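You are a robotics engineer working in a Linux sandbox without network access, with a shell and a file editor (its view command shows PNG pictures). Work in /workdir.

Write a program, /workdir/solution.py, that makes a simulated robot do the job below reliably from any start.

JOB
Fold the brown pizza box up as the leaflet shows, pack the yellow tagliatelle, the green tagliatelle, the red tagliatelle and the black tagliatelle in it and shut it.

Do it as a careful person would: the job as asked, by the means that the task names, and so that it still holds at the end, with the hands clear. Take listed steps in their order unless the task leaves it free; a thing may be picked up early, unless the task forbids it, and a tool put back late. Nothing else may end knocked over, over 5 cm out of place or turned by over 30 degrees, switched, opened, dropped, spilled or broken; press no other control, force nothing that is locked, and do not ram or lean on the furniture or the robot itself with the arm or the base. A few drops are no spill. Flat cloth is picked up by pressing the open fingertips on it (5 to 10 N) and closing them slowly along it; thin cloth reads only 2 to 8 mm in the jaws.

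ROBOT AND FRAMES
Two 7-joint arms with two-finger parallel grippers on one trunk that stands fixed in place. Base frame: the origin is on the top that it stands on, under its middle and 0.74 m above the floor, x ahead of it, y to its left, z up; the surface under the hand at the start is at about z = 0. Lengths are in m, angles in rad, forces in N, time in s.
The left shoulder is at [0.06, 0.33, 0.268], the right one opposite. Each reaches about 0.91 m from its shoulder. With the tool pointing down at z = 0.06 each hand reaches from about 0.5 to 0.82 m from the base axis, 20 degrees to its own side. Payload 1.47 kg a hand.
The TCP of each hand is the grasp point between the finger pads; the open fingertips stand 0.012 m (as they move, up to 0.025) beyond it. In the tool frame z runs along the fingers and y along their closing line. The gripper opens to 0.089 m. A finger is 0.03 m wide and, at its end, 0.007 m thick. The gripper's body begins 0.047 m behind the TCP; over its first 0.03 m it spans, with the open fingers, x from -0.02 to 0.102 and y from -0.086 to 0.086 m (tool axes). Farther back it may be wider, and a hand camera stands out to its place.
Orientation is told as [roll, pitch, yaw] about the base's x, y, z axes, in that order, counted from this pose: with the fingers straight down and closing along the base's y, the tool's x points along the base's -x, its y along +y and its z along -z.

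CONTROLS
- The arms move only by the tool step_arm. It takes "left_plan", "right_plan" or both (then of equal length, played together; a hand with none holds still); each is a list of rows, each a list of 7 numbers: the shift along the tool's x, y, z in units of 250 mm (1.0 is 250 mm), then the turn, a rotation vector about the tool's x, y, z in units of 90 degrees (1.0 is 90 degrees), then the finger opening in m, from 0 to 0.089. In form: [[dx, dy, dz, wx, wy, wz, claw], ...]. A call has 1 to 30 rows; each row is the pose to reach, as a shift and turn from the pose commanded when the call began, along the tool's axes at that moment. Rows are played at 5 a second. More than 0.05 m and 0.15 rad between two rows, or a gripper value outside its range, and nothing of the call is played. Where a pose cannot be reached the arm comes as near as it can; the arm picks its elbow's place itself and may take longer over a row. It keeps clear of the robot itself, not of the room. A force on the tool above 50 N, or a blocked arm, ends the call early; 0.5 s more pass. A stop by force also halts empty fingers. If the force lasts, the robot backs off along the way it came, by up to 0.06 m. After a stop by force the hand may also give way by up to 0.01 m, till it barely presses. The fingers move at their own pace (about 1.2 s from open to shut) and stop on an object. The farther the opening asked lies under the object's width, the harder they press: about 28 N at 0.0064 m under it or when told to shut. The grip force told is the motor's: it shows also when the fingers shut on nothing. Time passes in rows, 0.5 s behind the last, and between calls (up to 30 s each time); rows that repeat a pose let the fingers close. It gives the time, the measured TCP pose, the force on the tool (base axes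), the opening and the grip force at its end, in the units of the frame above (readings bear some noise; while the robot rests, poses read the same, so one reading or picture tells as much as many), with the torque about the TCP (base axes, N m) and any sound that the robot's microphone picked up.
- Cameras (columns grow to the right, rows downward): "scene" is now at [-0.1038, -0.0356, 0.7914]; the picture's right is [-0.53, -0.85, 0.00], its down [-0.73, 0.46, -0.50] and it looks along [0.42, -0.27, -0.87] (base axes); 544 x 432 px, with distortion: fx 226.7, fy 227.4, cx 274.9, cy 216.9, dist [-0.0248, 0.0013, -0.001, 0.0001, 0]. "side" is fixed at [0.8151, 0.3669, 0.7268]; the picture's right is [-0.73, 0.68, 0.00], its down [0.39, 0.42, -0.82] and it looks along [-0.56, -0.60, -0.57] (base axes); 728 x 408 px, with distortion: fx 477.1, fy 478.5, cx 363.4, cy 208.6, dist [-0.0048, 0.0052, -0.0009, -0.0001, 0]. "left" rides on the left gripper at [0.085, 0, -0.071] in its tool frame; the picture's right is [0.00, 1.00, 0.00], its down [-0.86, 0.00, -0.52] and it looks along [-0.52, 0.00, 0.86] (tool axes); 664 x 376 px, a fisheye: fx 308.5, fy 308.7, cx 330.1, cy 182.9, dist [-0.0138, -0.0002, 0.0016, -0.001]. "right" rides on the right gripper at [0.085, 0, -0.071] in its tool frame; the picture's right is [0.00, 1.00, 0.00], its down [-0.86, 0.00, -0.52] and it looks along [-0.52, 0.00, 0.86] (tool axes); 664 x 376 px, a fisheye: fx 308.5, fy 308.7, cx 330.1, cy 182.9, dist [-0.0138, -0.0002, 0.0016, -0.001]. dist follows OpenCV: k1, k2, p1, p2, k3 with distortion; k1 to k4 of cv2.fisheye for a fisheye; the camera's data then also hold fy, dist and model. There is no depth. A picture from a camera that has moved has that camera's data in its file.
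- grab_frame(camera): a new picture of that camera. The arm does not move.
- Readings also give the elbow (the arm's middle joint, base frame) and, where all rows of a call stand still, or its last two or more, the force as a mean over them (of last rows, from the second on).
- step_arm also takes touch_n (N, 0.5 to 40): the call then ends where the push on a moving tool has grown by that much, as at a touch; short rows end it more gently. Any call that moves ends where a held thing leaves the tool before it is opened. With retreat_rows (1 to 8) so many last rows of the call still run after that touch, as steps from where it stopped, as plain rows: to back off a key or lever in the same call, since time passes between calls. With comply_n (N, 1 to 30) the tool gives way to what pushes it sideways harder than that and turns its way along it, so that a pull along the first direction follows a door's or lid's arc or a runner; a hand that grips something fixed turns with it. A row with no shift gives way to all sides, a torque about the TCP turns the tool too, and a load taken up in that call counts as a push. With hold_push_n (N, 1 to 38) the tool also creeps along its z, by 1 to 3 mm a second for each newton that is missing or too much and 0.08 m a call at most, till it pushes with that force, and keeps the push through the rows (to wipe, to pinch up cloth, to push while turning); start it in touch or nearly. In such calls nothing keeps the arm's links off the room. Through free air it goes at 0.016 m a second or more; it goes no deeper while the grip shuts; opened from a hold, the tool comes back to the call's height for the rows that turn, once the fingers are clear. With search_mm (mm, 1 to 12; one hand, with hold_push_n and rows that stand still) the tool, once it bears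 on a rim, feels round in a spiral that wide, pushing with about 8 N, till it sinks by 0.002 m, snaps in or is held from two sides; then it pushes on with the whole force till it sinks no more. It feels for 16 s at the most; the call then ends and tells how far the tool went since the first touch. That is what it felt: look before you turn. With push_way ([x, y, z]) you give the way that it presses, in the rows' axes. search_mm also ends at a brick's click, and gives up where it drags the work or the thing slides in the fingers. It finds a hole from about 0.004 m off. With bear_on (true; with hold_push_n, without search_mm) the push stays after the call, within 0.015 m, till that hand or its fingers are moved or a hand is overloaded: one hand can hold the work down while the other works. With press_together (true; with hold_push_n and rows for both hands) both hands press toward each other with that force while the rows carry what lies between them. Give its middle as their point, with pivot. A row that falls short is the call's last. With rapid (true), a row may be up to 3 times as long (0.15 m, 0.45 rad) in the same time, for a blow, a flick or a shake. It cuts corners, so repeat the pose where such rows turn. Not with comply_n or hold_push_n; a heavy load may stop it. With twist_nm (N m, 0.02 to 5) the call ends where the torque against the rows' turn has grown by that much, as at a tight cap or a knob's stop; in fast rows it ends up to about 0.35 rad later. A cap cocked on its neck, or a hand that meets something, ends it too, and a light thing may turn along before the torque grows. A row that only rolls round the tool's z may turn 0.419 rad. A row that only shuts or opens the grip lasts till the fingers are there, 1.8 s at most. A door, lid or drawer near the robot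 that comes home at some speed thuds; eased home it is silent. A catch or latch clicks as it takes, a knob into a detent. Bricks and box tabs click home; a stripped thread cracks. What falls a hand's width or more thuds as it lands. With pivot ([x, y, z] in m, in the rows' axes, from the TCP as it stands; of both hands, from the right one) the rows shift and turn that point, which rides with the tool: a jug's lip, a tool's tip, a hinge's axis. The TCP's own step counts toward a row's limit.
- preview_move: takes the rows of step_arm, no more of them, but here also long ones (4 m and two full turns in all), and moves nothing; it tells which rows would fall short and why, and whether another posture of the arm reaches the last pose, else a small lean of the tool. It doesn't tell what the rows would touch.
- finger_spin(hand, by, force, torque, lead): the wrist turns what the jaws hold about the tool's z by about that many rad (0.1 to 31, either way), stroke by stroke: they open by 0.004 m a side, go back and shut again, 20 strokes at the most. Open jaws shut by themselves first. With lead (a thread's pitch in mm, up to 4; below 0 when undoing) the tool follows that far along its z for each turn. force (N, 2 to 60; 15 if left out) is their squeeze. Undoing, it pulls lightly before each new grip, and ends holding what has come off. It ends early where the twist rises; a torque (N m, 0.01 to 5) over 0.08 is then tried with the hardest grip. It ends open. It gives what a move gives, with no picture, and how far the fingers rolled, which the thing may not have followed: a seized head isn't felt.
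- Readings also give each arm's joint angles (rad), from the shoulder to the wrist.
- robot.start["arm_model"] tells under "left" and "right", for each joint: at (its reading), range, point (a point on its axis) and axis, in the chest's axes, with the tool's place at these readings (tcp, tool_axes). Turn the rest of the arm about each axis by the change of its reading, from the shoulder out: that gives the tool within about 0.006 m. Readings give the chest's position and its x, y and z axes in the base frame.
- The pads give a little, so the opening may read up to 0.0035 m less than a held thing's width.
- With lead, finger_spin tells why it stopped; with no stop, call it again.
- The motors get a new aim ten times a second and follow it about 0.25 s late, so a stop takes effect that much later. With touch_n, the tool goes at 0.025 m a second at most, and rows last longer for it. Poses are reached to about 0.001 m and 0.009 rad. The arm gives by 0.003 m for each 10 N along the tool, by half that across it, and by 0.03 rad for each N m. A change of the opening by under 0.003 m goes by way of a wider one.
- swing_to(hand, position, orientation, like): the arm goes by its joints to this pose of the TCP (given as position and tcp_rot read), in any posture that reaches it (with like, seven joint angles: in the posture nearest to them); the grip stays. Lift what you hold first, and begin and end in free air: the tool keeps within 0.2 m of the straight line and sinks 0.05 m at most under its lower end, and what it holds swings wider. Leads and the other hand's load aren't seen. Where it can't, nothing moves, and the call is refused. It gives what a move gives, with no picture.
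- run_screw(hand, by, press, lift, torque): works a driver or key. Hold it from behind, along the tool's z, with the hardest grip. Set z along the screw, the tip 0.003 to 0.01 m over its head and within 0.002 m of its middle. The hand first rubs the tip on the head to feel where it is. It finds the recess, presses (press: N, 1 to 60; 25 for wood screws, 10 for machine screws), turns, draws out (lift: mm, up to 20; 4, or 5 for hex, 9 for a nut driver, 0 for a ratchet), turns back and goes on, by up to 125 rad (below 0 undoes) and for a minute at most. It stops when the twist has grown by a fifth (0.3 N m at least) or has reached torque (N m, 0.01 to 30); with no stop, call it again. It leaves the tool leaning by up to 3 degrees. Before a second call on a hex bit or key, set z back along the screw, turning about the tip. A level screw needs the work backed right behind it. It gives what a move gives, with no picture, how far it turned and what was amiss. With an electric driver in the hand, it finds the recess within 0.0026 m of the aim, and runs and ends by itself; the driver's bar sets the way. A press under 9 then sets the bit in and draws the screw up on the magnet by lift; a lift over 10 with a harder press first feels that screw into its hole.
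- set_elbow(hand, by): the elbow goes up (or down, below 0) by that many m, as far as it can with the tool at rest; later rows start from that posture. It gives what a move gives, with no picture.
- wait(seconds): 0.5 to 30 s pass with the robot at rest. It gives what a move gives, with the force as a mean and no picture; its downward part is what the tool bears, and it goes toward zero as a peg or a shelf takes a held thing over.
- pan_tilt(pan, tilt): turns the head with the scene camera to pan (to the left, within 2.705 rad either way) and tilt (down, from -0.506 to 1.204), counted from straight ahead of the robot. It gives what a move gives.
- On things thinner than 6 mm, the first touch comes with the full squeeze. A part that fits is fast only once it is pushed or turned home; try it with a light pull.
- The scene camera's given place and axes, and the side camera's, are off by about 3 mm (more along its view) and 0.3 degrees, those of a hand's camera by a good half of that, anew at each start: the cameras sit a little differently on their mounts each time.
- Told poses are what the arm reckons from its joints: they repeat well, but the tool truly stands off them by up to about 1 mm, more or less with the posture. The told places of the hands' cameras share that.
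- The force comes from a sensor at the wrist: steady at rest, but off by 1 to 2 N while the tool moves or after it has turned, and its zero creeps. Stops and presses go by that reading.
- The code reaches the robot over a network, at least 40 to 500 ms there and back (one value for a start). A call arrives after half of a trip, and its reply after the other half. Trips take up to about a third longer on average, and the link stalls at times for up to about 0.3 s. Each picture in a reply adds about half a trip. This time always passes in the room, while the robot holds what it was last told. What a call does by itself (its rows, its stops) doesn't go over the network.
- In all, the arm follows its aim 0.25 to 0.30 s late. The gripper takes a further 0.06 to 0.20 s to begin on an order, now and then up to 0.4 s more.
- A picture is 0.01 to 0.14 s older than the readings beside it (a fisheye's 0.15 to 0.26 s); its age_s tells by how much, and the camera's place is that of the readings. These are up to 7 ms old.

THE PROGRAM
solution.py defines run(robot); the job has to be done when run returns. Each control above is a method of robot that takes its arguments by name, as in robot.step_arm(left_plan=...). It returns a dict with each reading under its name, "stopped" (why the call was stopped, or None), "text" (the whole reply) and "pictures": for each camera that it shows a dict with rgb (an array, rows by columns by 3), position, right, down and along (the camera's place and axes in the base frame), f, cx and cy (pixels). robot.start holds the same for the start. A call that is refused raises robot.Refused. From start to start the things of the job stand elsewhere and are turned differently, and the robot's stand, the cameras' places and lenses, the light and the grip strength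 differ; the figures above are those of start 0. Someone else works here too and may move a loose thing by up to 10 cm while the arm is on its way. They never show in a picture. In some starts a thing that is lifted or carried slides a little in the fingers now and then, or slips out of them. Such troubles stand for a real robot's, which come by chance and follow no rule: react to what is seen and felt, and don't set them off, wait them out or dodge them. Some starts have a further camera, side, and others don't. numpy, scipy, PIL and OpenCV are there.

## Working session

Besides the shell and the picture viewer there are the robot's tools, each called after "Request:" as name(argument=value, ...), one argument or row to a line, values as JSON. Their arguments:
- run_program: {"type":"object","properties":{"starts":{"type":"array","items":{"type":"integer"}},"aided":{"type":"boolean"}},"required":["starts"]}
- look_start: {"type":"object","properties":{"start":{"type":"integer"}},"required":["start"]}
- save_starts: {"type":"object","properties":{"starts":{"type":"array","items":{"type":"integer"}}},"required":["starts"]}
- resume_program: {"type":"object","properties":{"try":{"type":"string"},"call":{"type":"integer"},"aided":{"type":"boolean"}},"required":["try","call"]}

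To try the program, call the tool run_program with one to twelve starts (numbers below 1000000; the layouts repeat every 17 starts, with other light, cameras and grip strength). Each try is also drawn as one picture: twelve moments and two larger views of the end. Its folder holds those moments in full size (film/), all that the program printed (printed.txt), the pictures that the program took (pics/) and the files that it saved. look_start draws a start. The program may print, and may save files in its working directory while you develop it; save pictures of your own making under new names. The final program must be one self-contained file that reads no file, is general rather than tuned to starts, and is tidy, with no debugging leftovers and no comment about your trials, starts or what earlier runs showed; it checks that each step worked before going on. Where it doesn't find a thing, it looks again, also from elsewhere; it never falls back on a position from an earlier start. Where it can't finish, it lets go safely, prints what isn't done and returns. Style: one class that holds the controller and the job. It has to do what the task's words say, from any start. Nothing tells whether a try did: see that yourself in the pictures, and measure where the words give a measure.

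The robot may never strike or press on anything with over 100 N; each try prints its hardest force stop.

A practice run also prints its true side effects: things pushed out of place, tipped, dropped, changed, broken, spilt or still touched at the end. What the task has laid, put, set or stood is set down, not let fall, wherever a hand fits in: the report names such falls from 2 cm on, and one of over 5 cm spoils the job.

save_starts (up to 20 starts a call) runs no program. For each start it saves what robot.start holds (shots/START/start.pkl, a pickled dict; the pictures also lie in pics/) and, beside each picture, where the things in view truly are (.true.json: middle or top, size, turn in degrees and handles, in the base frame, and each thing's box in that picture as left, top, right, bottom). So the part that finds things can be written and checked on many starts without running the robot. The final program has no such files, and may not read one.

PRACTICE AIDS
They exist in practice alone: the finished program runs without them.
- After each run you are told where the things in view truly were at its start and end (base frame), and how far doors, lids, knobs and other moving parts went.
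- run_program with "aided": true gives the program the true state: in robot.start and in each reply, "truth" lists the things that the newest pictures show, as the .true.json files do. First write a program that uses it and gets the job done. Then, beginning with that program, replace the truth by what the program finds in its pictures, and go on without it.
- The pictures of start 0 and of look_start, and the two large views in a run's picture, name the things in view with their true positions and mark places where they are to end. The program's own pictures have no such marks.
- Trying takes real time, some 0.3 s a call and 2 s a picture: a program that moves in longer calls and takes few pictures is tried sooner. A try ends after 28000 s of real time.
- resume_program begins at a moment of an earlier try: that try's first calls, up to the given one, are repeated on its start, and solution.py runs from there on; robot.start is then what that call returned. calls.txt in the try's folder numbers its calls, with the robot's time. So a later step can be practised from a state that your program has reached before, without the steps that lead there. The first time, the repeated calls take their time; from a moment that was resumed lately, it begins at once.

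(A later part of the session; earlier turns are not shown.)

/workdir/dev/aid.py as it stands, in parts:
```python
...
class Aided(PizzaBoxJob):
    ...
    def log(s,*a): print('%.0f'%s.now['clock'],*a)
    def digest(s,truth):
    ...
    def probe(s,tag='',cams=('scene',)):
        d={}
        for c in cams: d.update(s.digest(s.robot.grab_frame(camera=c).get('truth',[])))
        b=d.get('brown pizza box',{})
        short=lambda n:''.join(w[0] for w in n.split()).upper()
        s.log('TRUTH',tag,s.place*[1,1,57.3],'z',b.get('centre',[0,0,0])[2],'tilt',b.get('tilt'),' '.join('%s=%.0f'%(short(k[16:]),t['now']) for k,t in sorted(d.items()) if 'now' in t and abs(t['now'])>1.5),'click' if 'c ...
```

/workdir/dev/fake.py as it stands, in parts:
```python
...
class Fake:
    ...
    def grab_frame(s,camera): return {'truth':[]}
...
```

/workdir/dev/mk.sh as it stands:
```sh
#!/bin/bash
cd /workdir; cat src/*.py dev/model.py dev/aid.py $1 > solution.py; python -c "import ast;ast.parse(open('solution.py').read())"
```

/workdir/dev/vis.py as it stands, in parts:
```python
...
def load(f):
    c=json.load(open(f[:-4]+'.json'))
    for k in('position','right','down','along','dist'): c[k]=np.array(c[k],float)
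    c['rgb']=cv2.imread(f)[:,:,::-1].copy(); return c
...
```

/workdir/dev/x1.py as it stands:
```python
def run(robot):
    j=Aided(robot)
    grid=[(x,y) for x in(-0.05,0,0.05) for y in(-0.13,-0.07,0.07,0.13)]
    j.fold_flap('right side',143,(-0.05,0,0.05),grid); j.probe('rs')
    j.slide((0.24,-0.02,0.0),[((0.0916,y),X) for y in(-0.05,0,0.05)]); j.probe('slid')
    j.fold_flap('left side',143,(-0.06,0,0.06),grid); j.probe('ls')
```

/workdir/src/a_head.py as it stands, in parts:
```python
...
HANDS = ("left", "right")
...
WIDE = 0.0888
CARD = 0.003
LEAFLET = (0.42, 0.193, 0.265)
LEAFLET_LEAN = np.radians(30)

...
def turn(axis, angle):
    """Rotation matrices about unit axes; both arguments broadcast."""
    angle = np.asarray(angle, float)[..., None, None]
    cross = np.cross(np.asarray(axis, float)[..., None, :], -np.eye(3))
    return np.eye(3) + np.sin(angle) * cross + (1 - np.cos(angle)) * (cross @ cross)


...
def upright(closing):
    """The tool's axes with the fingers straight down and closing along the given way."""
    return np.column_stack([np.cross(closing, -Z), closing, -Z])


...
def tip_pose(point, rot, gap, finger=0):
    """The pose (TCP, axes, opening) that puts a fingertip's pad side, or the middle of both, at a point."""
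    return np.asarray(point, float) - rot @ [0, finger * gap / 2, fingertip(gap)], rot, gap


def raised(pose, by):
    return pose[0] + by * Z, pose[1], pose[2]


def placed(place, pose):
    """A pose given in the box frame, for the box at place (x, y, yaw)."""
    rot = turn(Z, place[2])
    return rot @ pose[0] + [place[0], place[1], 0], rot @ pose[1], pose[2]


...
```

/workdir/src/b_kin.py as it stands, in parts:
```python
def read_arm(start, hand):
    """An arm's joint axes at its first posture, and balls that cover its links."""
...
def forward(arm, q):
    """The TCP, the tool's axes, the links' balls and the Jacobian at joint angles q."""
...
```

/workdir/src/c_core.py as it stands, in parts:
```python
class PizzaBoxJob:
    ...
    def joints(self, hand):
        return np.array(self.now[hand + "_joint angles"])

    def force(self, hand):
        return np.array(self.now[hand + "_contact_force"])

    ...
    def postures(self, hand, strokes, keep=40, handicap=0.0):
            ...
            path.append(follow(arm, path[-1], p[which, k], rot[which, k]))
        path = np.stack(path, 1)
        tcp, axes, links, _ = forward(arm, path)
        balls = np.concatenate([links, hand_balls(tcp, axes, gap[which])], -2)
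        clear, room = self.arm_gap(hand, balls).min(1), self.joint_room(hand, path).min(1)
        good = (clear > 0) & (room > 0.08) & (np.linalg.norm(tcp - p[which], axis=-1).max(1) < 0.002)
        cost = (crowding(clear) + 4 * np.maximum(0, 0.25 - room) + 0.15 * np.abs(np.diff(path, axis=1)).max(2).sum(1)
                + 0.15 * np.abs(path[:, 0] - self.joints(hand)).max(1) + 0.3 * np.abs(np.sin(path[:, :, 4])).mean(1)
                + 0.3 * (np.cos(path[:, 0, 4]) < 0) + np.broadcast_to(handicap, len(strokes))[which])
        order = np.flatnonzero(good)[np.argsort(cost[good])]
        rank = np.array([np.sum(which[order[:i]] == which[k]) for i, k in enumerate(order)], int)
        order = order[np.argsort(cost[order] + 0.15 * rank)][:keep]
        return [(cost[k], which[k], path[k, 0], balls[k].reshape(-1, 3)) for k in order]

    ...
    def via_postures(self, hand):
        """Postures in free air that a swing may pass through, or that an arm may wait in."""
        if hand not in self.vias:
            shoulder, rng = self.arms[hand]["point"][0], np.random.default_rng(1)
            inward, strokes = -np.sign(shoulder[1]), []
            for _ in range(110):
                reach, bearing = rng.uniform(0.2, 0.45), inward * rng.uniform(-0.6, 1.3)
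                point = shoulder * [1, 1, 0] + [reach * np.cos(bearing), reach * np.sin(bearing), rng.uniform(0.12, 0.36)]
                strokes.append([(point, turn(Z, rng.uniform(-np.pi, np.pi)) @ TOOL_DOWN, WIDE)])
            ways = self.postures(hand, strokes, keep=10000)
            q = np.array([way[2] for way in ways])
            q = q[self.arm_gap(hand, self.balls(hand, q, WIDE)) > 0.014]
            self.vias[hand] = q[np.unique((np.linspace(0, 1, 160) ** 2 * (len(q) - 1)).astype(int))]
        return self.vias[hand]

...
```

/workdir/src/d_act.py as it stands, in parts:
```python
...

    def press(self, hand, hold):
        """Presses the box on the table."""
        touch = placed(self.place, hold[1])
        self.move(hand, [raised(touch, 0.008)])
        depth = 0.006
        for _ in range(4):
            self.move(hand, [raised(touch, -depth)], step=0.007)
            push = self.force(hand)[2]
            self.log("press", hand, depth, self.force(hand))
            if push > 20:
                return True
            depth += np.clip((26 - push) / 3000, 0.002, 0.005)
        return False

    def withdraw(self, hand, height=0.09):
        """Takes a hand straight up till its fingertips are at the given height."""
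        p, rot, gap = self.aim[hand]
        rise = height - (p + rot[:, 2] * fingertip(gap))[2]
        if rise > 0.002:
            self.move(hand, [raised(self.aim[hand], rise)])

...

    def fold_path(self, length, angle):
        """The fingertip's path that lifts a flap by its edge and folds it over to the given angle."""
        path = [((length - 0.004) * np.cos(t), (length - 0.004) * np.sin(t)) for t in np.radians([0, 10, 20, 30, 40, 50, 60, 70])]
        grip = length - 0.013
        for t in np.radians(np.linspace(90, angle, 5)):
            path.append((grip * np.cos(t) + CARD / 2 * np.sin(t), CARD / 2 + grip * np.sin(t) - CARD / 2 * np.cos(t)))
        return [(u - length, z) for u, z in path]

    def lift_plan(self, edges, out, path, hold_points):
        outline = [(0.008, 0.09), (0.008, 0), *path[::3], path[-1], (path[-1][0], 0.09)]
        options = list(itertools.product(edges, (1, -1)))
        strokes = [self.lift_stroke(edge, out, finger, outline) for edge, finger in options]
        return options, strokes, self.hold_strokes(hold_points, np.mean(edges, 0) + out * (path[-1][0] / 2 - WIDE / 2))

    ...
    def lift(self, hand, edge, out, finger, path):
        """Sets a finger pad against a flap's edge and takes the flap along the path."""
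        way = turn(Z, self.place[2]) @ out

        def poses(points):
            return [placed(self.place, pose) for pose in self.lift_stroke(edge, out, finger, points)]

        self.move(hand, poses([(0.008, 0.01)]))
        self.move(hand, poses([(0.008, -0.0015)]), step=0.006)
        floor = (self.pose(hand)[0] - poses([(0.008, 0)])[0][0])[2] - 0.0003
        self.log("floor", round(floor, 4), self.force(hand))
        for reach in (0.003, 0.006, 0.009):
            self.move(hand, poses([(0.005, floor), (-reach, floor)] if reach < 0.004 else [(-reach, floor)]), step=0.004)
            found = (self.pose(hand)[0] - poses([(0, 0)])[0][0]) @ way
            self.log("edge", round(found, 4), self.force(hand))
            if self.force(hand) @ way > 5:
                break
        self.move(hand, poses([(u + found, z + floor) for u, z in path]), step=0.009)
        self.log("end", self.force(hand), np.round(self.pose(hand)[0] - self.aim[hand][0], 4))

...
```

Request:
run_program(
  starts=[11],
  aided=true,
)

```text
start 11: the program ran to its end; ended at 75 s after 44 calls; force stops 0; side effects: none; picture: runs/013_start11/film.png
truly, at the start (base frame, m): brown pizza box middle [0.186, -0.144, 0.002], turned -5.0 degrees; yellow tagliatelle middle [0.438, -0.37, 0.014], turned 73.0 degrees; brown pizza box inside top [0.187, -0.142, 0.003], turned -5.0 degrees; green tagliatelle middle [0.507, -0.524, 0.014], turned 41.0 degrees; red tagliatelle middle [0.183, -0.459, 0.026], turned -167.0 degrees; black tagliatelle middle [0.217, -0.54, 0.026], turned -127.0 degrees; leaflet middle [0.467, -0.085, 0.133], turned -88.0 degrees; brown pizza box right back ear middle [0.315, -0.032, 0.002], turned to 0.0 degrees (shut 90.0, open 0.0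); brown pizza box right lid wing middle [0.316, 0.09, 0.002], turned to 0.0 degrees (shut 90.0, open 0.0); brown pizza box right side middle [0.304, -0.154, 0.002], turned to 0.0 degrees (shut 90.0, open 0.0); brown pizza box back wall middle [0.198, -0.021, 0.002], turned to -0.0 degrees (shut 90.0, open 0.0); brown pizza box lid middle [0.209, 0.097, 0.002], turned to 0.0 degrees (shut 90.0, open 0.0); pasta board middle [0.154, -0.519, 0.006], turned -67.0 degrees; brown pizza box right front ear middle [0.293, -0.276, 0.002], turned to -0.0 degrees (shut 90.0, open 0.0); brown pizza box lid flap middle [0.219, 0.21, 0.002], turned to 0.0 degrees (shut 90.0, open 0.0)
truly, at the end (base frame, m): brown pizza box middle [0.188, -0.148, 0.002], turned -9.0 degrees; yellow tagliatelle middle [0.438, -0.37, 0.014], turned 73.0 degrees; brown pizza box inside top [0.188, -0.146, 0.003], turned -9.0 degrees; green tagliatelle middle [0.507, -0.524, 0.014], turned 41.0 degrees; red tagliatelle middle [0.183, -0.459, 0.026], turned -167.0 degrees; black tagliatelle middle [0.217, -0.54, 0.026], turned -127.0 degrees; brown pizza box back wall middle [0.207, -0.026, 0.002], turned to 0.0 degrees (shut 90.0, open 0.0); brown pizza box front wall middle [0.17, -0.27, 0.002], turned to 0.5 degrees (shut 90.0, open 0.0); brown pizza box right front ear middle [0.286, -0.287, 0.005], turned to -0.0 degrees (shut 90.0, open 0.0); brown pizza box left side middle [0.071, -0.13, 0.002], turned to 0.0 degrees (shut 90.0, open 0.0); brown pizza box left back ear middle [0.09, -0.009, 0.002], turned to 0.9 degrees (shut 90.0, open 0.0); brown pizza box right side middle [0.305, -0.166, 0.005], turned to 6.9 degrees (shut 90.0, open 0.0); brown pizza box wall top middle [0.165, -0.3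, 0.002], turned to 0.6 degrees (shut 90.0, open 0.0); brown pizza box inner wall middle [0.161, -0.329, 0.003], turned to 0.6 degrees (shut 90.0, open 0.0); brown pizza box right back ear middle [0.323, -0.045, 0.005], turned to 1.0 degrees (shut 90.0, open 0.0); brown pizza box left front ear middle [0.053, -0.252, 0.002], turned to 0.0 degrees (shut 90.0, open 0.0)
truly, parts that move: brown pizza box right back ear turns from 90 (shut) to 0 (open) degrees: 0 at the start, 0 to 1 on the way, 1 at the end; brown pizza box right lid wing turns from 90 (shut) to 0 (open) degrees: 0 at the start, 0 to 0 on the way, 0 at the end; brown pizza box right side turns from 90 (shut) to 0 (open) degrees: 0 at the start, 0 to 6.9 on the way, 6.9 at the end; brown pizza box back wall turns from 90 (shut) to 0 (open) degrees: -0 at the start, -0 to -0 on the way, 0 at the end; brown pizza box lid turns from 90 (shut) to 0 (open) degrees: 0 at the start, 0 to 0.3 on the way, 0 at the end; brown pizza box right front ear turns from 90 (shut) to 0 (open) degrees: -0 at the start, -0 to -0 on the way, -0 at the end; brown pizza box lid flap turns from 90 (shut) to 0 (open) degrees: 0 at the start, 0 to 0 on the way, -0 at the end; brown pizza box inner wall turns from 90 (shut) to 0 (open) degrees: -0 at the start, -0 to 0.6 on the way, 0.6 at the end
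0 plan 1.54 right 1 133 {'right': array([-1.294, -0.397,  1.54 ,  2.438, -2.577, -0.841, -1.65 ]), 'left': array([ 1.038, -0.06 ,  0.039,  2.475,  0.003,  0.727, -1.05 ])}
3 plan 1.55 right 1 139 {'right': array([-0.879,  0.587,  1.681,  2.465,  2.423, -0.919, -0.15 ]), 'left': array([ 0.373, -0.252,  0.689,  2.678,  0.697,  0.495, -1.65 ])}
3 plan 1.55 right 3 89 {'right': array([-0.026, -0.474,  0.7  ,  2.783,  0.453,  0.818,  1.95 ]), 'left': array([ 1.835, -0.175, -0.652,  2.559, -0.16 ,  0.728, -2.55 ])}
16 press left 0.006 [-2.   5.2 17.1]
17 press left 0.008966666666666666 [-2.9  9.3 26.6]
19 floor -0.0006 [ 1.1 -0.8  5.8]
21 edge -0.0001 [ 7.7 -3.   1.7]
25 end [ 1.5 -0.5  1.2] [0. 0. 0.]
25 TRUTH folded [ 0.182 -0.146 -6.896] z 0.002 tilt 0 RS=7  (44s)
28 TRUTH rs [ 0.182 -0.146 -6.906] z 0.002 tilt 0 RS=7  (51s)
28 slide 1.67 left 1
38 pinch 0.0 [0.4 0.  0.1]
43 TRUTH slid [ 0.182 -0.146 -6.891] z 0.002 tilt 0 RS=7  (71s)
43 plan 1.6 right 2 93 {'right': array([-0.018, -0.831,  1.124,  2.752, -2.285, -1.01 , -1.05 ]), 'left': array([ 1.097, -0.225, -0.006,  2.695,  0.487,  0.566,  0.15 ])}
46 plan 1.76 right 2 141 {'right': array([ 0.167, -0.569,  1.057,  2.703, -2.514, -0.836, -0.75 ]), 'left': array([-0.854,  0.325,  1.787,  2.523, -0.033,  0.653,  0.15 ])}
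46 plan 2.09 right 5 129 {'right': array([ 2.167, -0.462, -0.389,  2.852,  2.838, -0.759, -2.55 ]), 'left': array([-0.047,  0.259,  1.096,  2.272,  0.099,  0.775, -0.15 ])}
46 plan 2.44 right 0 117 {'right': array([ 0.581, -0.948,  1.038,  2.871,  0.865,  1.08 ,  2.55 ]), 'left': array([ 0.661,  0.901,  0.874,  1.325, -0.461,  1.426, -0.75 ])}
60 press left 0.006 [-0.2  3.5  9.4]
60 press left 0.011 [-1.4  6.7 18. ]
61 press left 0.013666666666666666 [-0.7  7.4 21.8]
64 floor -0.0005 [ 0.4 -2.5  7.8]
65 edge -0.0021 [-3.1 -0.9  6.5]
66 edge -0.0039 [-4.3  2.6  1.7]
67 edge -0.0071 [-5.1  2.3  2.9]
71 end [ 1.4 -1.   1.2] [ 0. -0.  0.]
71 TRUTH folded [ 0.189 -0.15  -8.587] z 0.002 tilt 0 RS=7  (124s)
75 TRUTH ls [ 0.188 -0.148 -8.587] z 0.002 tilt 0 RS=7  (131s)
```

```bash
cd /workdir; cat runs/013_start11/calls.txt | head -14 | tr '\n' ';'; cat >> dev/aid.py <<'E'
    def move(s,hand,poses,*a,**k):
        ok=super().move(hand,poses,*a,**k)
        if not ok: s.log('NOT OK',hand,s.now['stopped'],[l for l in s.now['text'].split('\n') if 'reach' in l])
        elif np.linalg.norm(s.force(hand))>6:
            p,R,_=s.pose(hand); open('comp.txt','a').write(repr([hand,s.joints(hand).tolist(),s.force(hand).tolist(),list(s.now[hand+'_moment']),(p-s.aim[hand][0]).tolist(),Rotation.from_matrix(R@s.aim[hand][1].T).as_rotvec().tolist()])+'\n')
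        return ok
E
cat > dev/x2.py <<'E'
def run(robot):
    j=Aided(robot,(0.467,-0.085,-88)); h='right'; j.probe('begin')
    R0=j.aim[h][1]; out=X
    finger=1 if R0[:,1]@X>0 else -1
    def W(pose): return placed(j.place,pose)
    def pose(u,z,roll=-0.04,pitch=0.0):
        rot=turn(out,pitch)@turn(np.cross(out,Z),roll)@upright(finger*out)
        return W(tip_pose([0.1446+u,0.0,z+0.012*abs(np.sin(pitch))],rot,WIDE,finger))
    def trial(pre,pitch=0.0,step=0.004,roll=-0.04,down=0.0003):
        P=lambda u,z:pose(u,z,roll,pitch)
        j.move(h,[P(0.007,0.012)]); j.move(h,[P(0.007,-0.002)],step=0.005)
        floor=(j.pose(h)[0]-P(0.007,0)[0])[2]; fz=j.force(h)[2]
        z=floor-down
        j.move(h,[P(0.003,z),P(-pre,z),P(-pre-0.0003,z+0.004),P(-pre-0.001,z+0.009)],step=step)
        F=j.force(h); j.robot.grab_frame
        d=j.digest(robot.grab_frame(camera='right').get('truth',[]))
        print('pre',pre,'pitch',pitch,'step',step,'down',down,'floor %.4f %.1f'%(floor,fz),'F',F,'err',(j.pose(h)[0]-j.aim[h][0])*1000,'ANGLE',j.folds['right side'],j.place*[1,1,57.3])
        j.move(h,[P(0.008,0.011),pose(0.008,0.025),pose(-0.015,0.025),pose(-0.015,0.002,-0.01),pose(-0.015,0.002,-0.01),pose(-0.015,0.012)],step=0.02)
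    trial(0.003); trial(0.005); trial(0.002); trial(0.004,step=0.002); trial(0.004,down=0.002)
    trial(0.003,0.15); trial(0.003,0.3);  trial(0.003,-0.15); trial(0.003,0.45)
E
dev/mk.sh dev/x2.py
```

```text
1 3.1 s step_arm;2 9.6 s swing_to;3 12.0 s swing_to;4 14.2 s swing_to;5 15.3 s step_arm;6 16.3 s step_arm;7 17.1 s step_arm;8 18.4 s step_arm;9 19.4 s step_arm;10 20.6 s step_arm;11 24.8 s step_arm;12 24.9 s grab_frame;13 26.2 s step_arm;14 27.0 s step_arm;
```

Request:
resume_program(
  try="013_start11",
  call=7,
  aided=true,
)

```text
start 11: the program ran to its end; ended at 82 s after 46 calls; force stops 0; side effects: tasting box back is still touched; picture: runs/014_start11/film.png
truly, at the start (base frame, m): brown pizza box middle [0.186, -0.144, 0.002], turned -5.0 degrees; yellow tagliatelle middle [0.438, -0.37, 0.014], turned 73.0 degrees; brown pizza box inside top [0.187, -0.142, 0.003], turned -5.0 degrees; green tagliatelle middle [0.507, -0.524, 0.014], turned 41.0 degrees; red tagliatelle middle [0.183, -0.459, 0.026], turned -167.0 degrees; black tagliatelle middle [0.217, -0.54, 0.026], turned -127.0 degrees; leaflet middle [0.467, -0.085, 0.133], turned -88.0 degrees; brown pizza box right back ear middle [0.315, -0.032, 0.002], turned to 0.0 degrees (shut 90.0, open 0.0); brown pizza box right lid wing middle [0.316, 0.09, 0.002], turned to 0.0 degrees (shut 90.0, open 0.0); brown pizza box right side middle [0.304, -0.154, 0.002], turned to 0.0 degrees (shut 90.0, open 0.0); brown pizza box back wall middle [0.198, -0.021, 0.002], turned to -0.0 degrees (shut 90.0, open 0.0); brown pizza box lid middle [0.209, 0.097, 0.002], turned to 0.0 degrees (shut 90.0, open 0.0); pasta board middle [0.154, -0.519, 0.006], turned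 -67.0 degrees; brown pizza box right front ear middle [0.293, -0.276, 0.002], turned to -0.0 degrees (shut 90.0, open 0.0); brown pizza box lid flap middle [0.219, 0.21, 0.002], turned to 0.0 degrees (shut 90.0, open 0.0)
truly, at the end (base frame, m): brown pizza box middle [0.178, -0.148, 0.002], turned -8.0 degrees; yellow tagliatelle middle [0.438, -0.37, 0.014], turned 73.0 degrees; brown pizza box inside top [0.178, -0.146, 0.003], turned -8.0 degrees; green tagliatelle middle [0.507, -0.524, 0.014], turned 41.0 degrees; red tagliatelle middle [0.183, -0.459, 0.026], turned -167.0 degrees; black tagliatelle middle [0.217, -0.54, 0.026], turned -127.0 degrees; brown pizza box back wall middle [0.196, -0.026, 0.001], turned to -0.0 degrees (shut 90.0, open 0.0); brown pizza box right side middle [0.295, -0.165, 0.002], turned to 0.0 degrees (shut 90.0, open 0.0); brown pizza box lid middle [0.213, 0.091, 0.002], turned to 0.3 degrees (shut 90.0, open 0.0); brown pizza box right back ear middle [0.313, -0.044, 0.002], turned to 1.2 degrees (shut 90.0, open 0.0); brown pizza box left back ear middle [0.079, -0.009, 0.002], turned to 1.2 degrees (shut 90.0, open 0.0); brown pizza box right front ear middle [0.277, -0.286, 0.002], turned to 0.0 degrees (shut 90.0, open 0.0); brown pizza box front wall middle [0.16, -0.27, 0.002], turned to 0.1 degrees (shut 90.0, open 0.0); brown pizza box right lid wing middle [0.32, 0.079, 0.002], turned to 0.0 degrees (shut 90.0, open 0.0); brown pizza box left lid wing middle [0.107, 0.11, 0.002], turned to 0.0 degrees (shut 90.0, open 0.0); brown pizza box wall top middle [0.156, -0.299, 0.002], turned to -0.1 degrees (shut 90.0, open 0.0)
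truly, parts that move: brown pizza box right back ear turns from 90 (shut) to 0 (open) degrees: 0 at the start, 0 to 2.3 on the way, 1.2 at the end; brown pizza box right lid wing turns from 90 (shut) to 0 (open) degrees: 0 at the start, 0 to 0 on the way, 0 at the end; brown pizza box right side turns from 90 (shut) to 0 (open) degrees: 0 at the start, 0 to 6.8 on the way, 0 at the end; brown pizza box back wall turns from 90 (shut) to 0 (open) degrees: -0 at the start, -0 to 2.6 on the way, -0 at the end; brown pizza box lid turns from 90 (shut) to 0 (open) degrees: 0 at the start, 0 to 0.3 on the way, 0.3 at the end; brown pizza box right front ear turns from 90 (shut) to 0 (open) degrees: -0 at the start, -0 to 0.1 on the way, 0 at the end; brown pizza box lid flap turns from 90 (shut) to 0 (open) degrees: 0 at the start, 0 to 0 on the way, 0 at the end; brown pizza box inner wall turns from 90 (shut) to 0 (open) degrees: -0 at the start, -0 to -0 on the way, -0 at the end
17 TRUTH begin [ 0.187 -0.144 -5.315] z 0.002 tilt 0   (1s)
pre 0.003 pitch 0.0 step 0.004 down 0.0003 floor -0.0005 7.8 F [ 6.9 -3.1 -0.1] err [ 1.898 -0.641  0.   ] ANGLE 5.3 [ 0.186 -0.145 -5.737]
pre 0.005 pitch 0.0 step 0.004 down 0.0003 floor -0.0003 8.3 F [ 8.7 -4.1 -0.1] err [ 3.356 -0.932  0.2  ] ANGLE 6.3 [ 0.184 -0.146 -6.161]
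pre 0.002 pitch 0.0 step 0.004 down 0.0003 floor -0.0005 11.4 F [ 7.6 -3.  -0.1] err [ 1.946 -0.113 -0.5  ] ANGLE 5.1 [ 0.184 -0.146 -6.181]
pre 0.004 pitch 0.0 step 0.002 down 0.0003 floor -0.0002 6.8 F [ 9.4 -3.7 -0.2] err [ 2.138 -0.395 -0.1  ] ANGLE 6.8 [ 0.182 -0.147 -6.878]
pre 0.004 pitch 0.0 step 0.004 down 0.002 floor -0.0004 6.8 F [ 8.1 -3.3  0. ] err [ 2.77  -0.739  0.4  ] ANGLE 5.8 [ 0.18  -0.147 -7.525]
pre 0.003 pitch 0.15 step 0.004 down 0.0003 floor -0.0001 7.5 F [ 9.1 -3.9  0. ] err [ 2.985 -0.585  0.3  ] ANGLE 4.3 [ 0.18  -0.147 -7.752]
pre 0.003 pitch 0.3 step 0.004 down 0.0003 floor 0.0007 10.5 F [ 7.4 -1.3 -0.4] err [3.017 0.197 0.4  ] ANGLE 3.9 [ 0.18  -0.147 -7.871]
pre 0.003 pitch -0.15 step 0.004 down 0.0003 floor -0.0005 10.2 F [ 7.  -1.1  0. ] err [2.21  0.195 0.4  ] ANGLE 5.4 [ 0.179 -0.148 -8.057]
pre 0.003 pitch 0.45 step 0.004 down 0.0003 floor 0.0011 10.9 F [ 6.9 -2.4 -0.7] err [ 2.28  -0.386  0.   ] ANGLE 3.7 [ 0.178 -0.148 -8.36 ]
```

```bash
cd /workdir; cat > dev/fitc.py <<'E'
import numpy as np,glob,pickle,sys
from scipy.optimize import nnls
np.set_printoptions(linewidth=200,suppress=True,precision=3)
exec(open('/workdir/src/a_head.py').read()+open('/workdir/src/b_kin.py').read())
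st=pickle.load(open('/workdir/shots/0/start.pkl','rb')); arms={h:read_arm(st,h) for h in HANDS}
D=[eval(l) for f in sorted(glob.glob('/workdir/runs/*/comp.txt')) for l in open(f)]
A=[];b=[]
for h,q,F,M,e,r in D:
    p,R,_,J=forward(arms[h],np.array(q)); w=np.r_[F,M]; tau=J.T@w
    cols=[J[:,j]*tau[j] for j in range(7)]
    cols+=[np.r_[R[:,2]*(R[:,2]@F),0,0,0],np.r_[F-R[:,2]*(R[:,2]@F),0,0,0],np.r_[0,0,0,M]]
    W=np.array([1,1,1,.1,.1,.1])
    A.append(np.array(cols).T*W[:,None]); b.append(np.r_[e,r]*W)
A=np.array(A);b=np.array(b)
for use in(range(7),range(7,10),range(10)):
    x,res=nnls(A.reshape(-1,10)[:,use],b.ravel()); print(x*1000,res/np.sqrt(b.size)*1000)
for d,a,bb in list(zip(D,A,b))[-int(sys.argv[1]):]: print(d[0],np.array(d[2]),np.array(d[3]),bb*1000,a@x*1000)
E
python dev/fitc.py 8; sed -n 1,12p runs/013_start11/printed.txt | tail -7
```

```text
[ 2.042  1.453  0.     0.761 21.971  0.979  6.685] 0.5323848894715532
[0.212 0.277 0.   ] 0.5438258963636333
[ 1.229  0.305  0.     0.831 20.035  0.769 19.525  0.162  0.135  2.769] 0.36601293092633136
right [ 0.6 -1.5  7.5] [-0.11  0.08 -0.01] [ 0.98  -0.045  1.925 -0.758 -0.399  0.08 ] [ 0.917  0.079  1.669  0.038 -0.165 -0.081]
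right [ 9.1 -3.9  0. ] [-0.01  0.16  0.01] [ 2.985 -0.585  0.3   -0.587 -0.621 -0.25 ] [ 2.838 -0.631  0.661  0.057 -0.301 -0.223]
right [ 0.1 -1.8 10.5] [-0.16  0.14  0.05] [ 0.818  0.181  2.734 -0.758 -0.38   0.104] [ 1.033  0.084  2.287  0.003 -0.221  0.107]
right [ 7.4 -1.3 -0.4] [-0.08  0.15  0.09] [ 3.017  0.197  0.4   -0.534 -0.217  0.062] [ 2.405 -0.043  0.601  0.007 -0.298  0.03 ]
right [ 1.5 -3.7 10.2] [ 0.23  0.25 -0.13] [ 1.813 -0.199  1.525  0.171 -0.224 -0.414] [ 1.192 -0.36   2.05   0.129 -0.11  -0.36 ]
right [ 7.  -1.1  0. ] [ 0.1   0.23 -0.09] [ 2.21   0.195  0.4   -0.013 -0.098  0.171] [ 2.299  0.062  0.541  0.063 -0.24   0.002]
right [-0.9 -1.2 10.9] [-0.13  0.09  0.02] [ 0.688 -0.145  3.121 -0.533 -0.198  0.151] [ 0.799  0.187  2.305  0.063 -0.163 -0.056]
right [ 6.9 -2.4 -0.7] [-0.11  0.13  0.05] [ 2.28  -0.386  0.    -0.731 -0.169 -0.248] [ 2.252 -0.461  0.436  0.001 -0.197 -0.296]
19 floor -0.0006 [ 1.1 -0.8  5.8]
21 edge -0.0001 [ 7.7 -3.   1.7]
25 end [ 1.5 -0.5  1.2] [0. 0. 0.]
25 TRUTH folded [ 0.182 -0.146 -6.896] z 0.002 tilt 0 RS=7  (44s)
28 TRUTH rs [ 0.182 -0.146 -6.906] z 0.002 tilt 0 RS=7  (51s)
28 slide 1.67 left 1
38 pinch 0.0 [0.4 0.  0.1]
```

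```bash
cd /workdir; python - <<'E'
s=open('/workdir/src/d_act.py').read()
a=s.index("    def press(self"); b=s.index("    def withdraw(")
s=s[:a]+'''    def press(self, hand, hold):
        """Presses the box straight down on the table."""
        touch = placed(self.place, hold[1])
        self.move(hand, [raised(touch, 0.008)])
        self.move(hand, [raised(touch, -0.007)], step=0.008)
        for _ in range(4):
            error = self.force(hand) - HOLD_FORCE * Z
            self.log("press", hand, self.force(hand))
            if np.linalg.norm(error) < 5:
                return True
            p, rot, gap = self.aim[hand]
            self.move(hand, [(p + np.clip(error / 3300, -0.005, 0.005), rot, gap)])
        return self.force(hand)[2] > HOLD_FORCE / 2

'''+s[b:]
a=s.index("    def fold_path("); b=s.index("    def lift_plan(")
s=s[:a]+'''    def fold_path(self, length, angle):
        """The fingertip's path that takes a flap by its edge and folds it over to the given angle."""
        path = [((length - 0.004) * np.cos(t), (length - 0.002) * np.sin(t) - 0.0045)
                for t in np.radians([6, 9, 13, 19, 27, 37, 48, 59, 70])]
        grip = length - 0.013
        for t in np.radians(np.linspace(90, angle, 5)):
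            path.append((grip * np.cos(t) + CARD / 2 * np.sin(t), CARD / 2 + grip * np.sin(t) - CARD / 2 * np.cos(t)))
        return [(u - length, z) for u, z in path]

'''+s[b:]
s=s.replace('''        self.move(hand, poses([(u + found, z + floor) for u, z in path]), step=0.009)
''','''        nudge = [(-0.0035, 0.0015), (-0.0035, 0.003), (-0.004, 0.005), (-0.004, 0.007), (-0.004, 0.009), (-0.004, 0.009),
                 (0.003, 0.009), (0.003, 0.001), (0.0, 0.001)]
        self.move(hand, poses([(u + found, z + floor) for u, z in nudge + path]), step=0.01)
''')
open('/workdir/src/d_act.py','w').write(s)
s=open('/workdir/src/a_head.py').read()
s=s.replace("CARD = 0.003\n","CARD = 0.003\nHOLD_FORCE = 32\n")
open('/workdir/src/a_head.py','w').write(s)
s=open('/workdir/src/c_core.py').read()
s=s.replace("+ 0.3 * (np.cos(path[:, 0, 4]) < 0)","+ 0.8 * (np.cos(path[:, 0, 4]) < 0) + 0.15 * path[:, 0, 2] ** 2")
s=s.replace('''            self.vias[hand] = q[np.unique((np.linspace(0, 1, 160) ** 2 * (len(q) - 1)).astype(int))]
''','''            chosen, apart = [], np.full(len(q), np.inf)
            for _ in range(160):
                chosen.append(np.argmax(apart * np.linspace(1, 0.4, len(q))))
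                apart = np.minimum(apart, np.linalg.norm(q - q[chosen[-1]], axis=1))
            self.vias[hand] = q[chosen]
''')
open('/workdir/src/c_core.py','w').write(s)
E
dev/mk.sh dev/x1.py; python dev/fake.py 11 | grep -v "press\|edge"
```

```text
0 plan 1.68 right 3 89 {'right': array([-0.026, -0.474,  0.7  ,  2.783,  0.453,  0.818,  1.95 ]), 'left': array([ 1.835, -0.175, -0.652,  2.559, -0.16 ,  0.728, -2.55 ])}
14 floor -0.0018 [ 0  0 25]
22 end [ 0  0 25] [-0. -0.  0.]
22 TRUTH folded [ 0.186 -0.144 -5.326] z 0 tilt None   (2s)
25 TRUTH rs [ 0.186 -0.144 -5.326] z 0 tilt None   (2s)
25 slide 1.7 left 1
34 pinch 0.0 [ 0  0 25]
38 TRUTH slid [ 0.24 -0.02  0.  ] z 0 tilt None   (2s)
38 plan 0.95 right 4 123 {'right': array([ 0.409, -0.92 ,  1.019,  2.877,  0.851,  1.044,  2.25 ]), 'left': array([ 0.7  , -0.173,  0.186,  2.592,  0.048,  0.72 , -0.15 ])}
50 floor -0.0018 [ 0  0 25]
58 end [ 0  0 25] [-0. -0.  0.]
58 TRUTH folded [ 0.24 -0.02  0.  ] z 0 tilt None   (3s)
61 TRUTH ls [ 0.24 -0.02  0.  ] z 0 tilt None   (3s)
```

Request:
run_program(
  starts=[11],
  aided=true,
)

```text
start 11: the program ran to its end; ended at 65 s after 45 calls; force stops 0; side effects: none; picture: runs/015_start11/film.png
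truly, at the start (base frame, m): brown pizza box middle [0.186, -0.144, 0.002], turned -5.0 degrees; yellow tagliatelle middle [0.438, -0.37, 0.014], turned 73.0 degrees; brown pizza box inside top [0.187, -0.142, 0.003], turned -5.0 degrees; green tagliatelle middle [0.507, -0.524, 0.014], turned 41.0 degrees; red tagliatelle middle [0.183, -0.459, 0.026], turned -167.0 degrees; black tagliatelle middle [0.217, -0.54, 0.026], turned -127.0 degrees; leaflet middle [0.467, -0.085, 0.133], turned -88.0 degrees; brown pizza box right back ear middle [0.315, -0.032, 0.002], turned to 0.0 degrees (shut 90.0, open 0.0); brown pizza box right lid wing middle [0.316, 0.09, 0.002], turned to 0.0 degrees (shut 90.0, open 0.0); brown pizza box right side middle [0.304, -0.154, 0.002], turned to 0.0 degrees (shut 90.0, open 0.0); brown pizza box back wall middle [0.198, -0.021, 0.002], turned to -0.0 degrees (shut 90.0, open 0.0); brown pizza box lid middle [0.209, 0.097, 0.002], turned to 0.0 degrees (shut 90.0, open 0.0); pasta board middle [0.154, -0.519, 0.006], turned -67.0 degrees; brown pizza box right front ear middle [0.293, -0.276, 0.002], turned to -0.0 degrees (shut 90.0, open 0.0); brown pizza box lid flap middle [0.219, 0.21, 0.002], turned to 0.0 degrees (shut 90.0, open 0.0)
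truly, at the end (base frame, m): brown pizza box middle [0.183, -0.142, 0.002], turned -8.0 degrees; yellow tagliatelle middle [0.438, -0.37, 0.014], turned 73.0 degrees; brown pizza box inside top [0.183, -0.14, 0.003], turned -8.0 degrees; green tagliatelle middle [0.507, -0.524, 0.014], turned 41.0 degrees; red tagliatelle middle [0.183, -0.459, 0.026], turned -167.0 degrees; black tagliatelle middle [0.217, -0.54, 0.026], turned -127.0 degrees; brown pizza box left side middle [0.066, -0.125, 0.002], turned to -0.0 degrees (shut 90.0, open 0.0); brown pizza box front wall middle [0.166, -0.264, 0.002], turned to 0.3 degrees (shut 90.0, open 0.0); brown pizza box right front ear middle [0.282, -0.28, 0.006], turned to -0.0 degrees (shut 90.0, open 0.0); brown pizza box wall top middle [0.161, -0.293, 0.002], turned to 0.4 degrees (shut 90.0, open 0.0); brown pizza box right side middle [0.3, -0.158, 0.006], turned to 8.9 degrees (shut 90.0, open 0.0); brown pizza box inner wall middle [0.157, -0.322, 0.002], turned to 0.4 degrees (shut 90.0, open 0.0); brown pizza box back wall middle [0.201, -0.02, 0.002], turned to -0.0 degrees (shut 90.0, open 0.0); brown pizza box left front ear middle [0.049, -0.246, 0.002], turned to 0.0 degrees (shut 90.0, open 0.0); brown pizza box left back ear middle [0.084, -0.004, 0.002], turned to 1.1 degrees (shut 90.0, open 0.0); brown pizza box right back ear middle [0.317, -0.037, 0.006], turned to 1.1 degrees (shut 90.0, open 0.0)
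truly, parts that move: brown pizza box right back ear turns from 90 (shut) to 0 (open) degrees: 0 at the start, 0 to 1.2 on the way, 1.1 at the end; brown pizza box right lid wing turns from 90 (shut) to 0 (open) degrees: 0 at the start, 0 to 0 on the way, 0 at the end; brown pizza box right side turns from 90 (shut) to 0 (open) degrees: 0 at the start, 0 to 8.9 on the way, 8.9 at the end; brown pizza box back wall turns from 90 (shut) to 0 (open) degrees: -0 at the start, -0.1 to -0 on the way, -0 at the end; brown pizza box lid turns from 90 (shut) to 0 (open) degrees: 0 at the start, 0 to 0.5 on the way, 0 at the end; brown pizza box right front ear turns from 90 (shut) to 0 (open) degrees: -0 at the start, -0 to -0 on the way, -0 at the end; brown pizza box lid flap turns from 90 (shut) to 0 (open) degrees: 0 at the start, 0 to 0 on the way, -0 at the end; brown pizza box inner wall turns from 90 (shut) to 0 (open) degrees: -0 at the start, -0 to 0.4 on the way, 0.4 at the end
0 plan 1.68 right 3 89 {'right': array([-0.026, -0.474,  0.7  ,  2.783,  0.453,  0.818,  1.95 ]), 'left': array([ 1.835, -0.175, -0.652,  2.559, -0.16 ,  0.728, -2.55 ])}
11 press left [-1.9  6.9 20.7]
12 press left [-1.2  6.5 26.9]
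13 press left [-2.   5.2 30.5]
14 press left [-0.1  3.2 28.8]
16 floor -0.0004 [ 1.3 -2.   4. ]
17 edge 0.0002 [ 7.9 -1.7  1.1]
23 end [ 1.6 -0.6  1.1] [ 0.    -0.001  0.   ]
23 TRUTH folded [ 0.181 -0.144 -6.9  ] z 0.002 tilt 0 RS=9  (37s)
26 TRUTH rs [ 0.181 -0.143 -6.817] z 0.002 tilt 0 RS=9  (43s)
26 slide 1.67 left 1
36 pinch 0.0 [ 0.4 -0.1  0.2]
41 TRUTH slid [ 0.181 -0.143 -6.759] z 0.002 tilt 0 RS=9  (59s)
41 plan 2.05 left 2 118 {'left': array([ 0.568,  0.272,  1.009,  2.241, -0.386,  0.786,  0.15 ]), 'right': array([ 0.287, -0.733,  0.024,  2.982,  0.303,  1.08 ,  1.35 ])}
51 press right [-5.2 -0.1 22.8]
52 press right [-7.1 -1.  34.2]
52 press right [-2.5  0.3 28.5]
54 floor -0.0 [-0.2  1.6  4.9]
56 edge -0.0006 [-3.2 -0.2  2.7]
56 edge -0.0016 [-6.5  1.2  1.4]
62 end [ 0.  -0.1  0.3] [0. 0. 0.]
62 TRUTH folded [ 0.184 -0.142 -7.87 ] z 0.002 tilt 0 RS=9  (93s)
65 TRUTH ls [ 0.183 -0.142 -8.175] z 0.002 tilt 0 RS=9  (99s)
```

```bash
cd /workdir; cat runs/015_start11/calls.txt | tail -20 | tr '\n' ';'; cat > dev/x3.py <<'E'
def run(robot):
    j=Aided(robot,(0.467,-0.085,-88)); h='left'; j.probe('begin')
    R0=j.aim[h][1]; out=-X
    finger=1 if R0[:,1]@out>0 else -1
    def W(pose): return placed(j.place,pose)
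    def pose(u,z,roll=-0.04):
        rot=turn(np.cross(out,Z),roll)@upright(finger*out)
        return W(tip_pose(out*(0.1446+u)+Z*z,rot,WIDE,finger))
    def obs(tag,cam=h):
        j.digest(robot.grab_frame(camera=cam).get('truth',[]))
        print(tag,'%.1f'%j.now['clock'],'F',j.force(h),'H',j.force('right'),'at',(j.pose(h)[0]-ref)*1000,'ANGLE',j.folds['left side'],j.place*[1,1,57.3],j.now['text'].split('\n')[-1][:150] if tag=='' else '')
    ref=pose(0,0)[0]; R=pose(0,0)[1]; way=turn(Z,j.place[2])@out
    j.move(h,[pose(0.005,0.012)]); j.move(h,[pose(0.005,-0.001)],step=0.005); obs('down')
    pw=(R.T@-way).tolist()
    a=j.aim[h]
    j.move(h,[a]*6,hold_push_n=5,push_way=pw); obs('push'); print([l for l in j.now['text'].split('\n') if not l.startswith(('left','right','clock','chest'))])
    for k in range(4):
        j.move(h,[raised(j.aim[h],0.006)],step=0.0015,hold_push_n=5,push_way=pw); obs('up')
    for k in range(2):
        j.move(h,[raised(j.aim[h],0.01)],step=0.003,hold_push_n=5,push_way=pw); obs('up')
E
dev/mk.sh dev/x3.py
```

```text
26 40.9 s step_arm;27 41.0 s grab_frame;28 43.9 s step_arm;29 45.8 s swing_to;30 47.2 s swing_to;31 48.6 s step_arm;32 49.7 s step_arm;33 50.7 s step_arm;34 51.5 s step_arm;35 52.3 s step_arm;36 53.3 s step_arm;37 54.4 s step_arm;38 55.6 s step_arm;39 56.4 s step_arm;40 61.8 s step_arm;41 61.9 s grab_frame;42 63.2 s step_arm;43 64.0 s step_arm;44 65.2 s step_arm;45 65.3 s grab_frame;
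```

Request:
resume_program(
  try="015_start11",
  call=35,
  aided=true,
)

```text
start 11: the program ran to its end; ended at 67 s after 18 calls; force stops 0; side effects: tasting box is still touched; picture: runs/016_start11/film.png
truly, at the start (base frame, m): brown pizza box middle [0.186, -0.144, 0.002], turned -5.0 degrees; yellow tagliatelle middle [0.438, -0.37, 0.014], turned 73.0 degrees; brown pizza box inside top [0.187, -0.142, 0.003], turned -5.0 degrees; green tagliatelle middle [0.507, -0.524, 0.014], turned 41.0 degrees; red tagliatelle middle [0.183, -0.459, 0.026], turned -167.0 degrees; black tagliatelle middle [0.217, -0.54, 0.026], turned -127.0 degrees; leaflet middle [0.467, -0.085, 0.133], turned -88.0 degrees; brown pizza box right back ear middle [0.315, -0.032, 0.002], turned to 0.0 degrees (shut 90.0, open 0.0); brown pizza box right lid wing middle [0.316, 0.09, 0.002], turned to 0.0 degrees (shut 90.0, open 0.0); brown pizza box right side middle [0.304, -0.154, 0.002], turned to 0.0 degrees (shut 90.0, open 0.0); brown pizza box back wall middle [0.198, -0.021, 0.002], turned to -0.0 degrees (shut 90.0, open 0.0); brown pizza box lid middle [0.209, 0.097, 0.002], turned to 0.0 degrees (shut 90.0, open 0.0); pasta board middle [0.154, -0.519, 0.006], turned -67.0 degrees; brown pizza box right front ear middle [0.293, -0.276, 0.002], turned to -0.0 degrees (shut 90.0, open 0.0); brown pizza box lid flap middle [0.219, 0.21, 0.002], turned to 0.0 degrees (shut 90.0, open 0.0)
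truly, at the end (base frame, m): brown pizza box middle [0.183, -0.142, 0.002], turned -7.0 degrees; yellow tagliatelle middle [0.438, -0.37, 0.014], turned 73.0 degrees; brown pizza box inside top [0.183, -0.141, 0.003], turned -7.0 degrees; green tagliatelle middle [0.507, -0.524, 0.014], turned 41.0 degrees; red tagliatelle middle [0.183, -0.459, 0.026], turned -167.0 degrees; black tagliatelle middle [0.217, -0.54, 0.026], turned -127.0 degrees; brown pizza box left side middle [0.066, -0.127, 0.002], turned to 0.1 degrees (shut 90.0, open 0.0); brown pizza box front wall middle [0.167, -0.265, 0.002], turned to 0.3 degrees (shut 90.0, open 0.0); brown pizza box right front ear middle [0.284, -0.279, 0.006], turned to -0.0 degrees (shut 90.0, open 0.0); brown pizza box right side middle [0.3, -0.157, 0.006], turned to 8.9 degrees (shut 90.0, open 0.0); brown pizza box wall top middle [0.163, -0.294, 0.002], turned to 0.4 degrees (shut 90.0, open 0.0); brown pizza box inner wall middle [0.16, -0.323, 0.002], turned to 0.4 degrees (shut 90.0, open 0.0); brown pizza box left front ear middle [0.05, -0.249, 0.002], turned to 0.0 degrees (shut 90.0, open 0.0); brown pizza box left back ear middle [0.082, -0.006, 0.002], turned to 1.1 degrees (shut 90.0, open 0.0); brown pizza box back wall middle [0.199, -0.02, 0.002], turned to 0.0 degrees (shut 90.0, open 0.0); brown pizza box right back ear middle [0.315, -0.036, 0.006], turned to 1.1 degrees (shut 90.0, open 0.0)
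truly, parts that move: brown pizza box right back ear turns from 90 (shut) to 0 (open) degrees: 0 at the start, 0 to 1.2 on the way, 1.1 at the end; brown pizza box right lid wing turns from 90 (shut) to 0 (open) degrees: 0 at the start, 0 to 0 on the way, 0 at the end; brown pizza box right side turns from 90 (shut) to 0 (open) degrees: 0 at the start, 0 to 8.9 on the way, 8.9 at the end; brown pizza box back wall turns from 90 (shut) to 0 (open) degrees: -0 at the start, -0.1 to -0 on the way, 0 at the end; brown pizza box lid turns from 90 (shut) to 0 (open) degrees: 0 at the start, 0 to 0.5 on the way, 0 at the end; brown pizza box right front ear turns from 90 (shut) to 0 (open) degrees: -0 at the start, -0 to -0 on the way, -0 at the end; brown pizza box lid flap turns from 90 (shut) to 0 (open) degrees: 0 at the start, 0 to 0 on the way, -0 at the end; brown pizza box inner wall turns from 90 (shut) to 0 (open) degrees: -0 at the start, -0 to 0.4 on the way, 0.4 at the end
52 TRUTH begin [ 0.181 -0.143 -6.595] z 0.002 tilt 0 RS=9  (1s)
down 55.0 F [0.3 0.9 2.9] H [-2.5  0.1 28.3] at [-5.248  0.033  0.563] ANGLE 0.0 [ 0.181 -0.143 -6.595] 
push 57.0 F [-2.8  0.7  3.2] H [-2.3  0.1 28.1] at [ 0.852 -0.767  0.063] ANGLE -0.0 [ 0.181 -0.143 -6.714] 
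[]
up 58.5 F [-4.   1.4 -1. ] H [-1.6  0.2 27.7] at [2.052 0.733 3.663] ANGLE 3.4 [ 0.182 -0.142 -7.011] 
up 60.1 F [ 0.1 -0.3  0.2] H [-1.5  0.1 27.5] at [ 5.452 -0.867 11.263] ANGLE 0.1 [ 0.183 -0.142 -7.3  ] 
up 61.6 F [0.  0.  0.1] H [-1.2  0.2 27.6] at [13.752 -1.967 17.063] ANGLE 0.1 [ 0.183 -0.142 -7.3  ] 
up 63.2 F [0.3 0.1 0.1] H [-1.3  0.1 27.2] at [21.952 -2.567 23.163] ANGLE 0.1 [ 0.183 -0.142 -7.3  ] 
up 64.8 F [ 0.2  0.  -0.1] H [-1.1 -0.2 27.2] at [31.352 -3.767 33.263] ANGLE 0.1 [ 0.183 -0.142 -7.181] 
up 66.4 F [ 0.  -0.2  0.2] H [-1.2 -0.2 27.2] at [39.852 -4.867 43.163] ANGLE 0.1 [ 0.183 -0.142 -7.181]
```

```bash
cd /workdir; cat > dev/x3.py <<'E'
def run(robot):
    j=Aided(robot,(0.467,-0.085,-88)); h='left'; j.probe('begin')
    R0=j.aim[h][1]; out=-X
    finger=1 if R0[:,1]@out>0 else -1
    def W(pose): return placed(j.place,pose)
    def pad(u,z,roll=-0.04):
        rot=turn(np.cross(out,Z),roll)@upright(finger*out)
        return W(tip_pose(out*(0.1446+u)+Z*z,rot,WIDE,finger))
    def narrow(u,z,roll=0.0):
        rot=turn(np.cross(out,Z),roll)@upright(np.cross(Z,out)*sg)
        return W(tip_pose(out*(0.1446+u+0.015)+Z*z,rot,0.0))
    def trial(P,F,tag):
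        ref=P(0,0)[0]; R=P(0,0)[1]; way=turn(Z,j.place[2])@out
        j.move(h,[P(0.005,0.012)]); j.move(h,[P(0.004,-0.0007)],step=0.005); f0=j.force(h); z0=(j.pose(h)[0]-ref)[2]
        zs=[0,0,0,0,0,0,0,1,2.5,4,6,8,10,12,14,16,18]; us=[2,0,-1,-2,-2,-2,-2]+[-2]*10
        j.move(h,[P(u/1000-0.053*(1-np.cos(np.arcsin(z/53))),z/1000-0.0005) for u,z in zip(us,zs)],hold_push_n=F,push_way=(R.T@-way).tolist())
        at=j.pose(h)[0]-ref
        j.digest(robot.grab_frame(camera=h).get('truth',[]))
        print(tag,F,'%.1f'%j.now['clock'],'f0',f0,'%.1f'%(z0*1000),'F',j.force(h),'H',j.force('right'),'u %.1f z %.1f'%(at@way*1000,at[2]*1000),'ANGLE',j.folds['left side'],j.place*[1,1,57.3])
        j.aim[h]=j.pose(h); p,R,g=j.aim[h]
        j.move(h,[(p+way*0.02,R,g)],step=0.01); j.aim[h]=(*j.pose(h)[:2],g)
        j.digest(robot.grab_frame(camera=h).get('truth',[])); print('   released',j.folds['left side'])
        j.move(h,[P(0.012,0.03),P(-0.02,0.03),P(-0.02,0.002,-0.01),P(-0.02,0.002,-0.01),P(-0.02,0.015)],step=0.02)
    trial(pad,7,'pad'); trial(pad,5,'pad'); trial(pad,10,'pad')
    sg=-1 if (turn(Z,np.pi/2)@R0)[:,1]@np.cross(Z,out)<0 else 1
    sg=-sg
    j.move(h,[raised(j.aim[h],0.05)]); j.grip(h,0.0); j.move(h,[narrow(0.005,0.06)]); print(j.aim[h][1][:,0],j.joints(h))
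    trial(narrow,7,'narrow'); trial(narrow,5,'narrow'); trial(narrow,10,'narrow')
E
dev/mk.sh dev/x3.py
```

```text
(no output)
```

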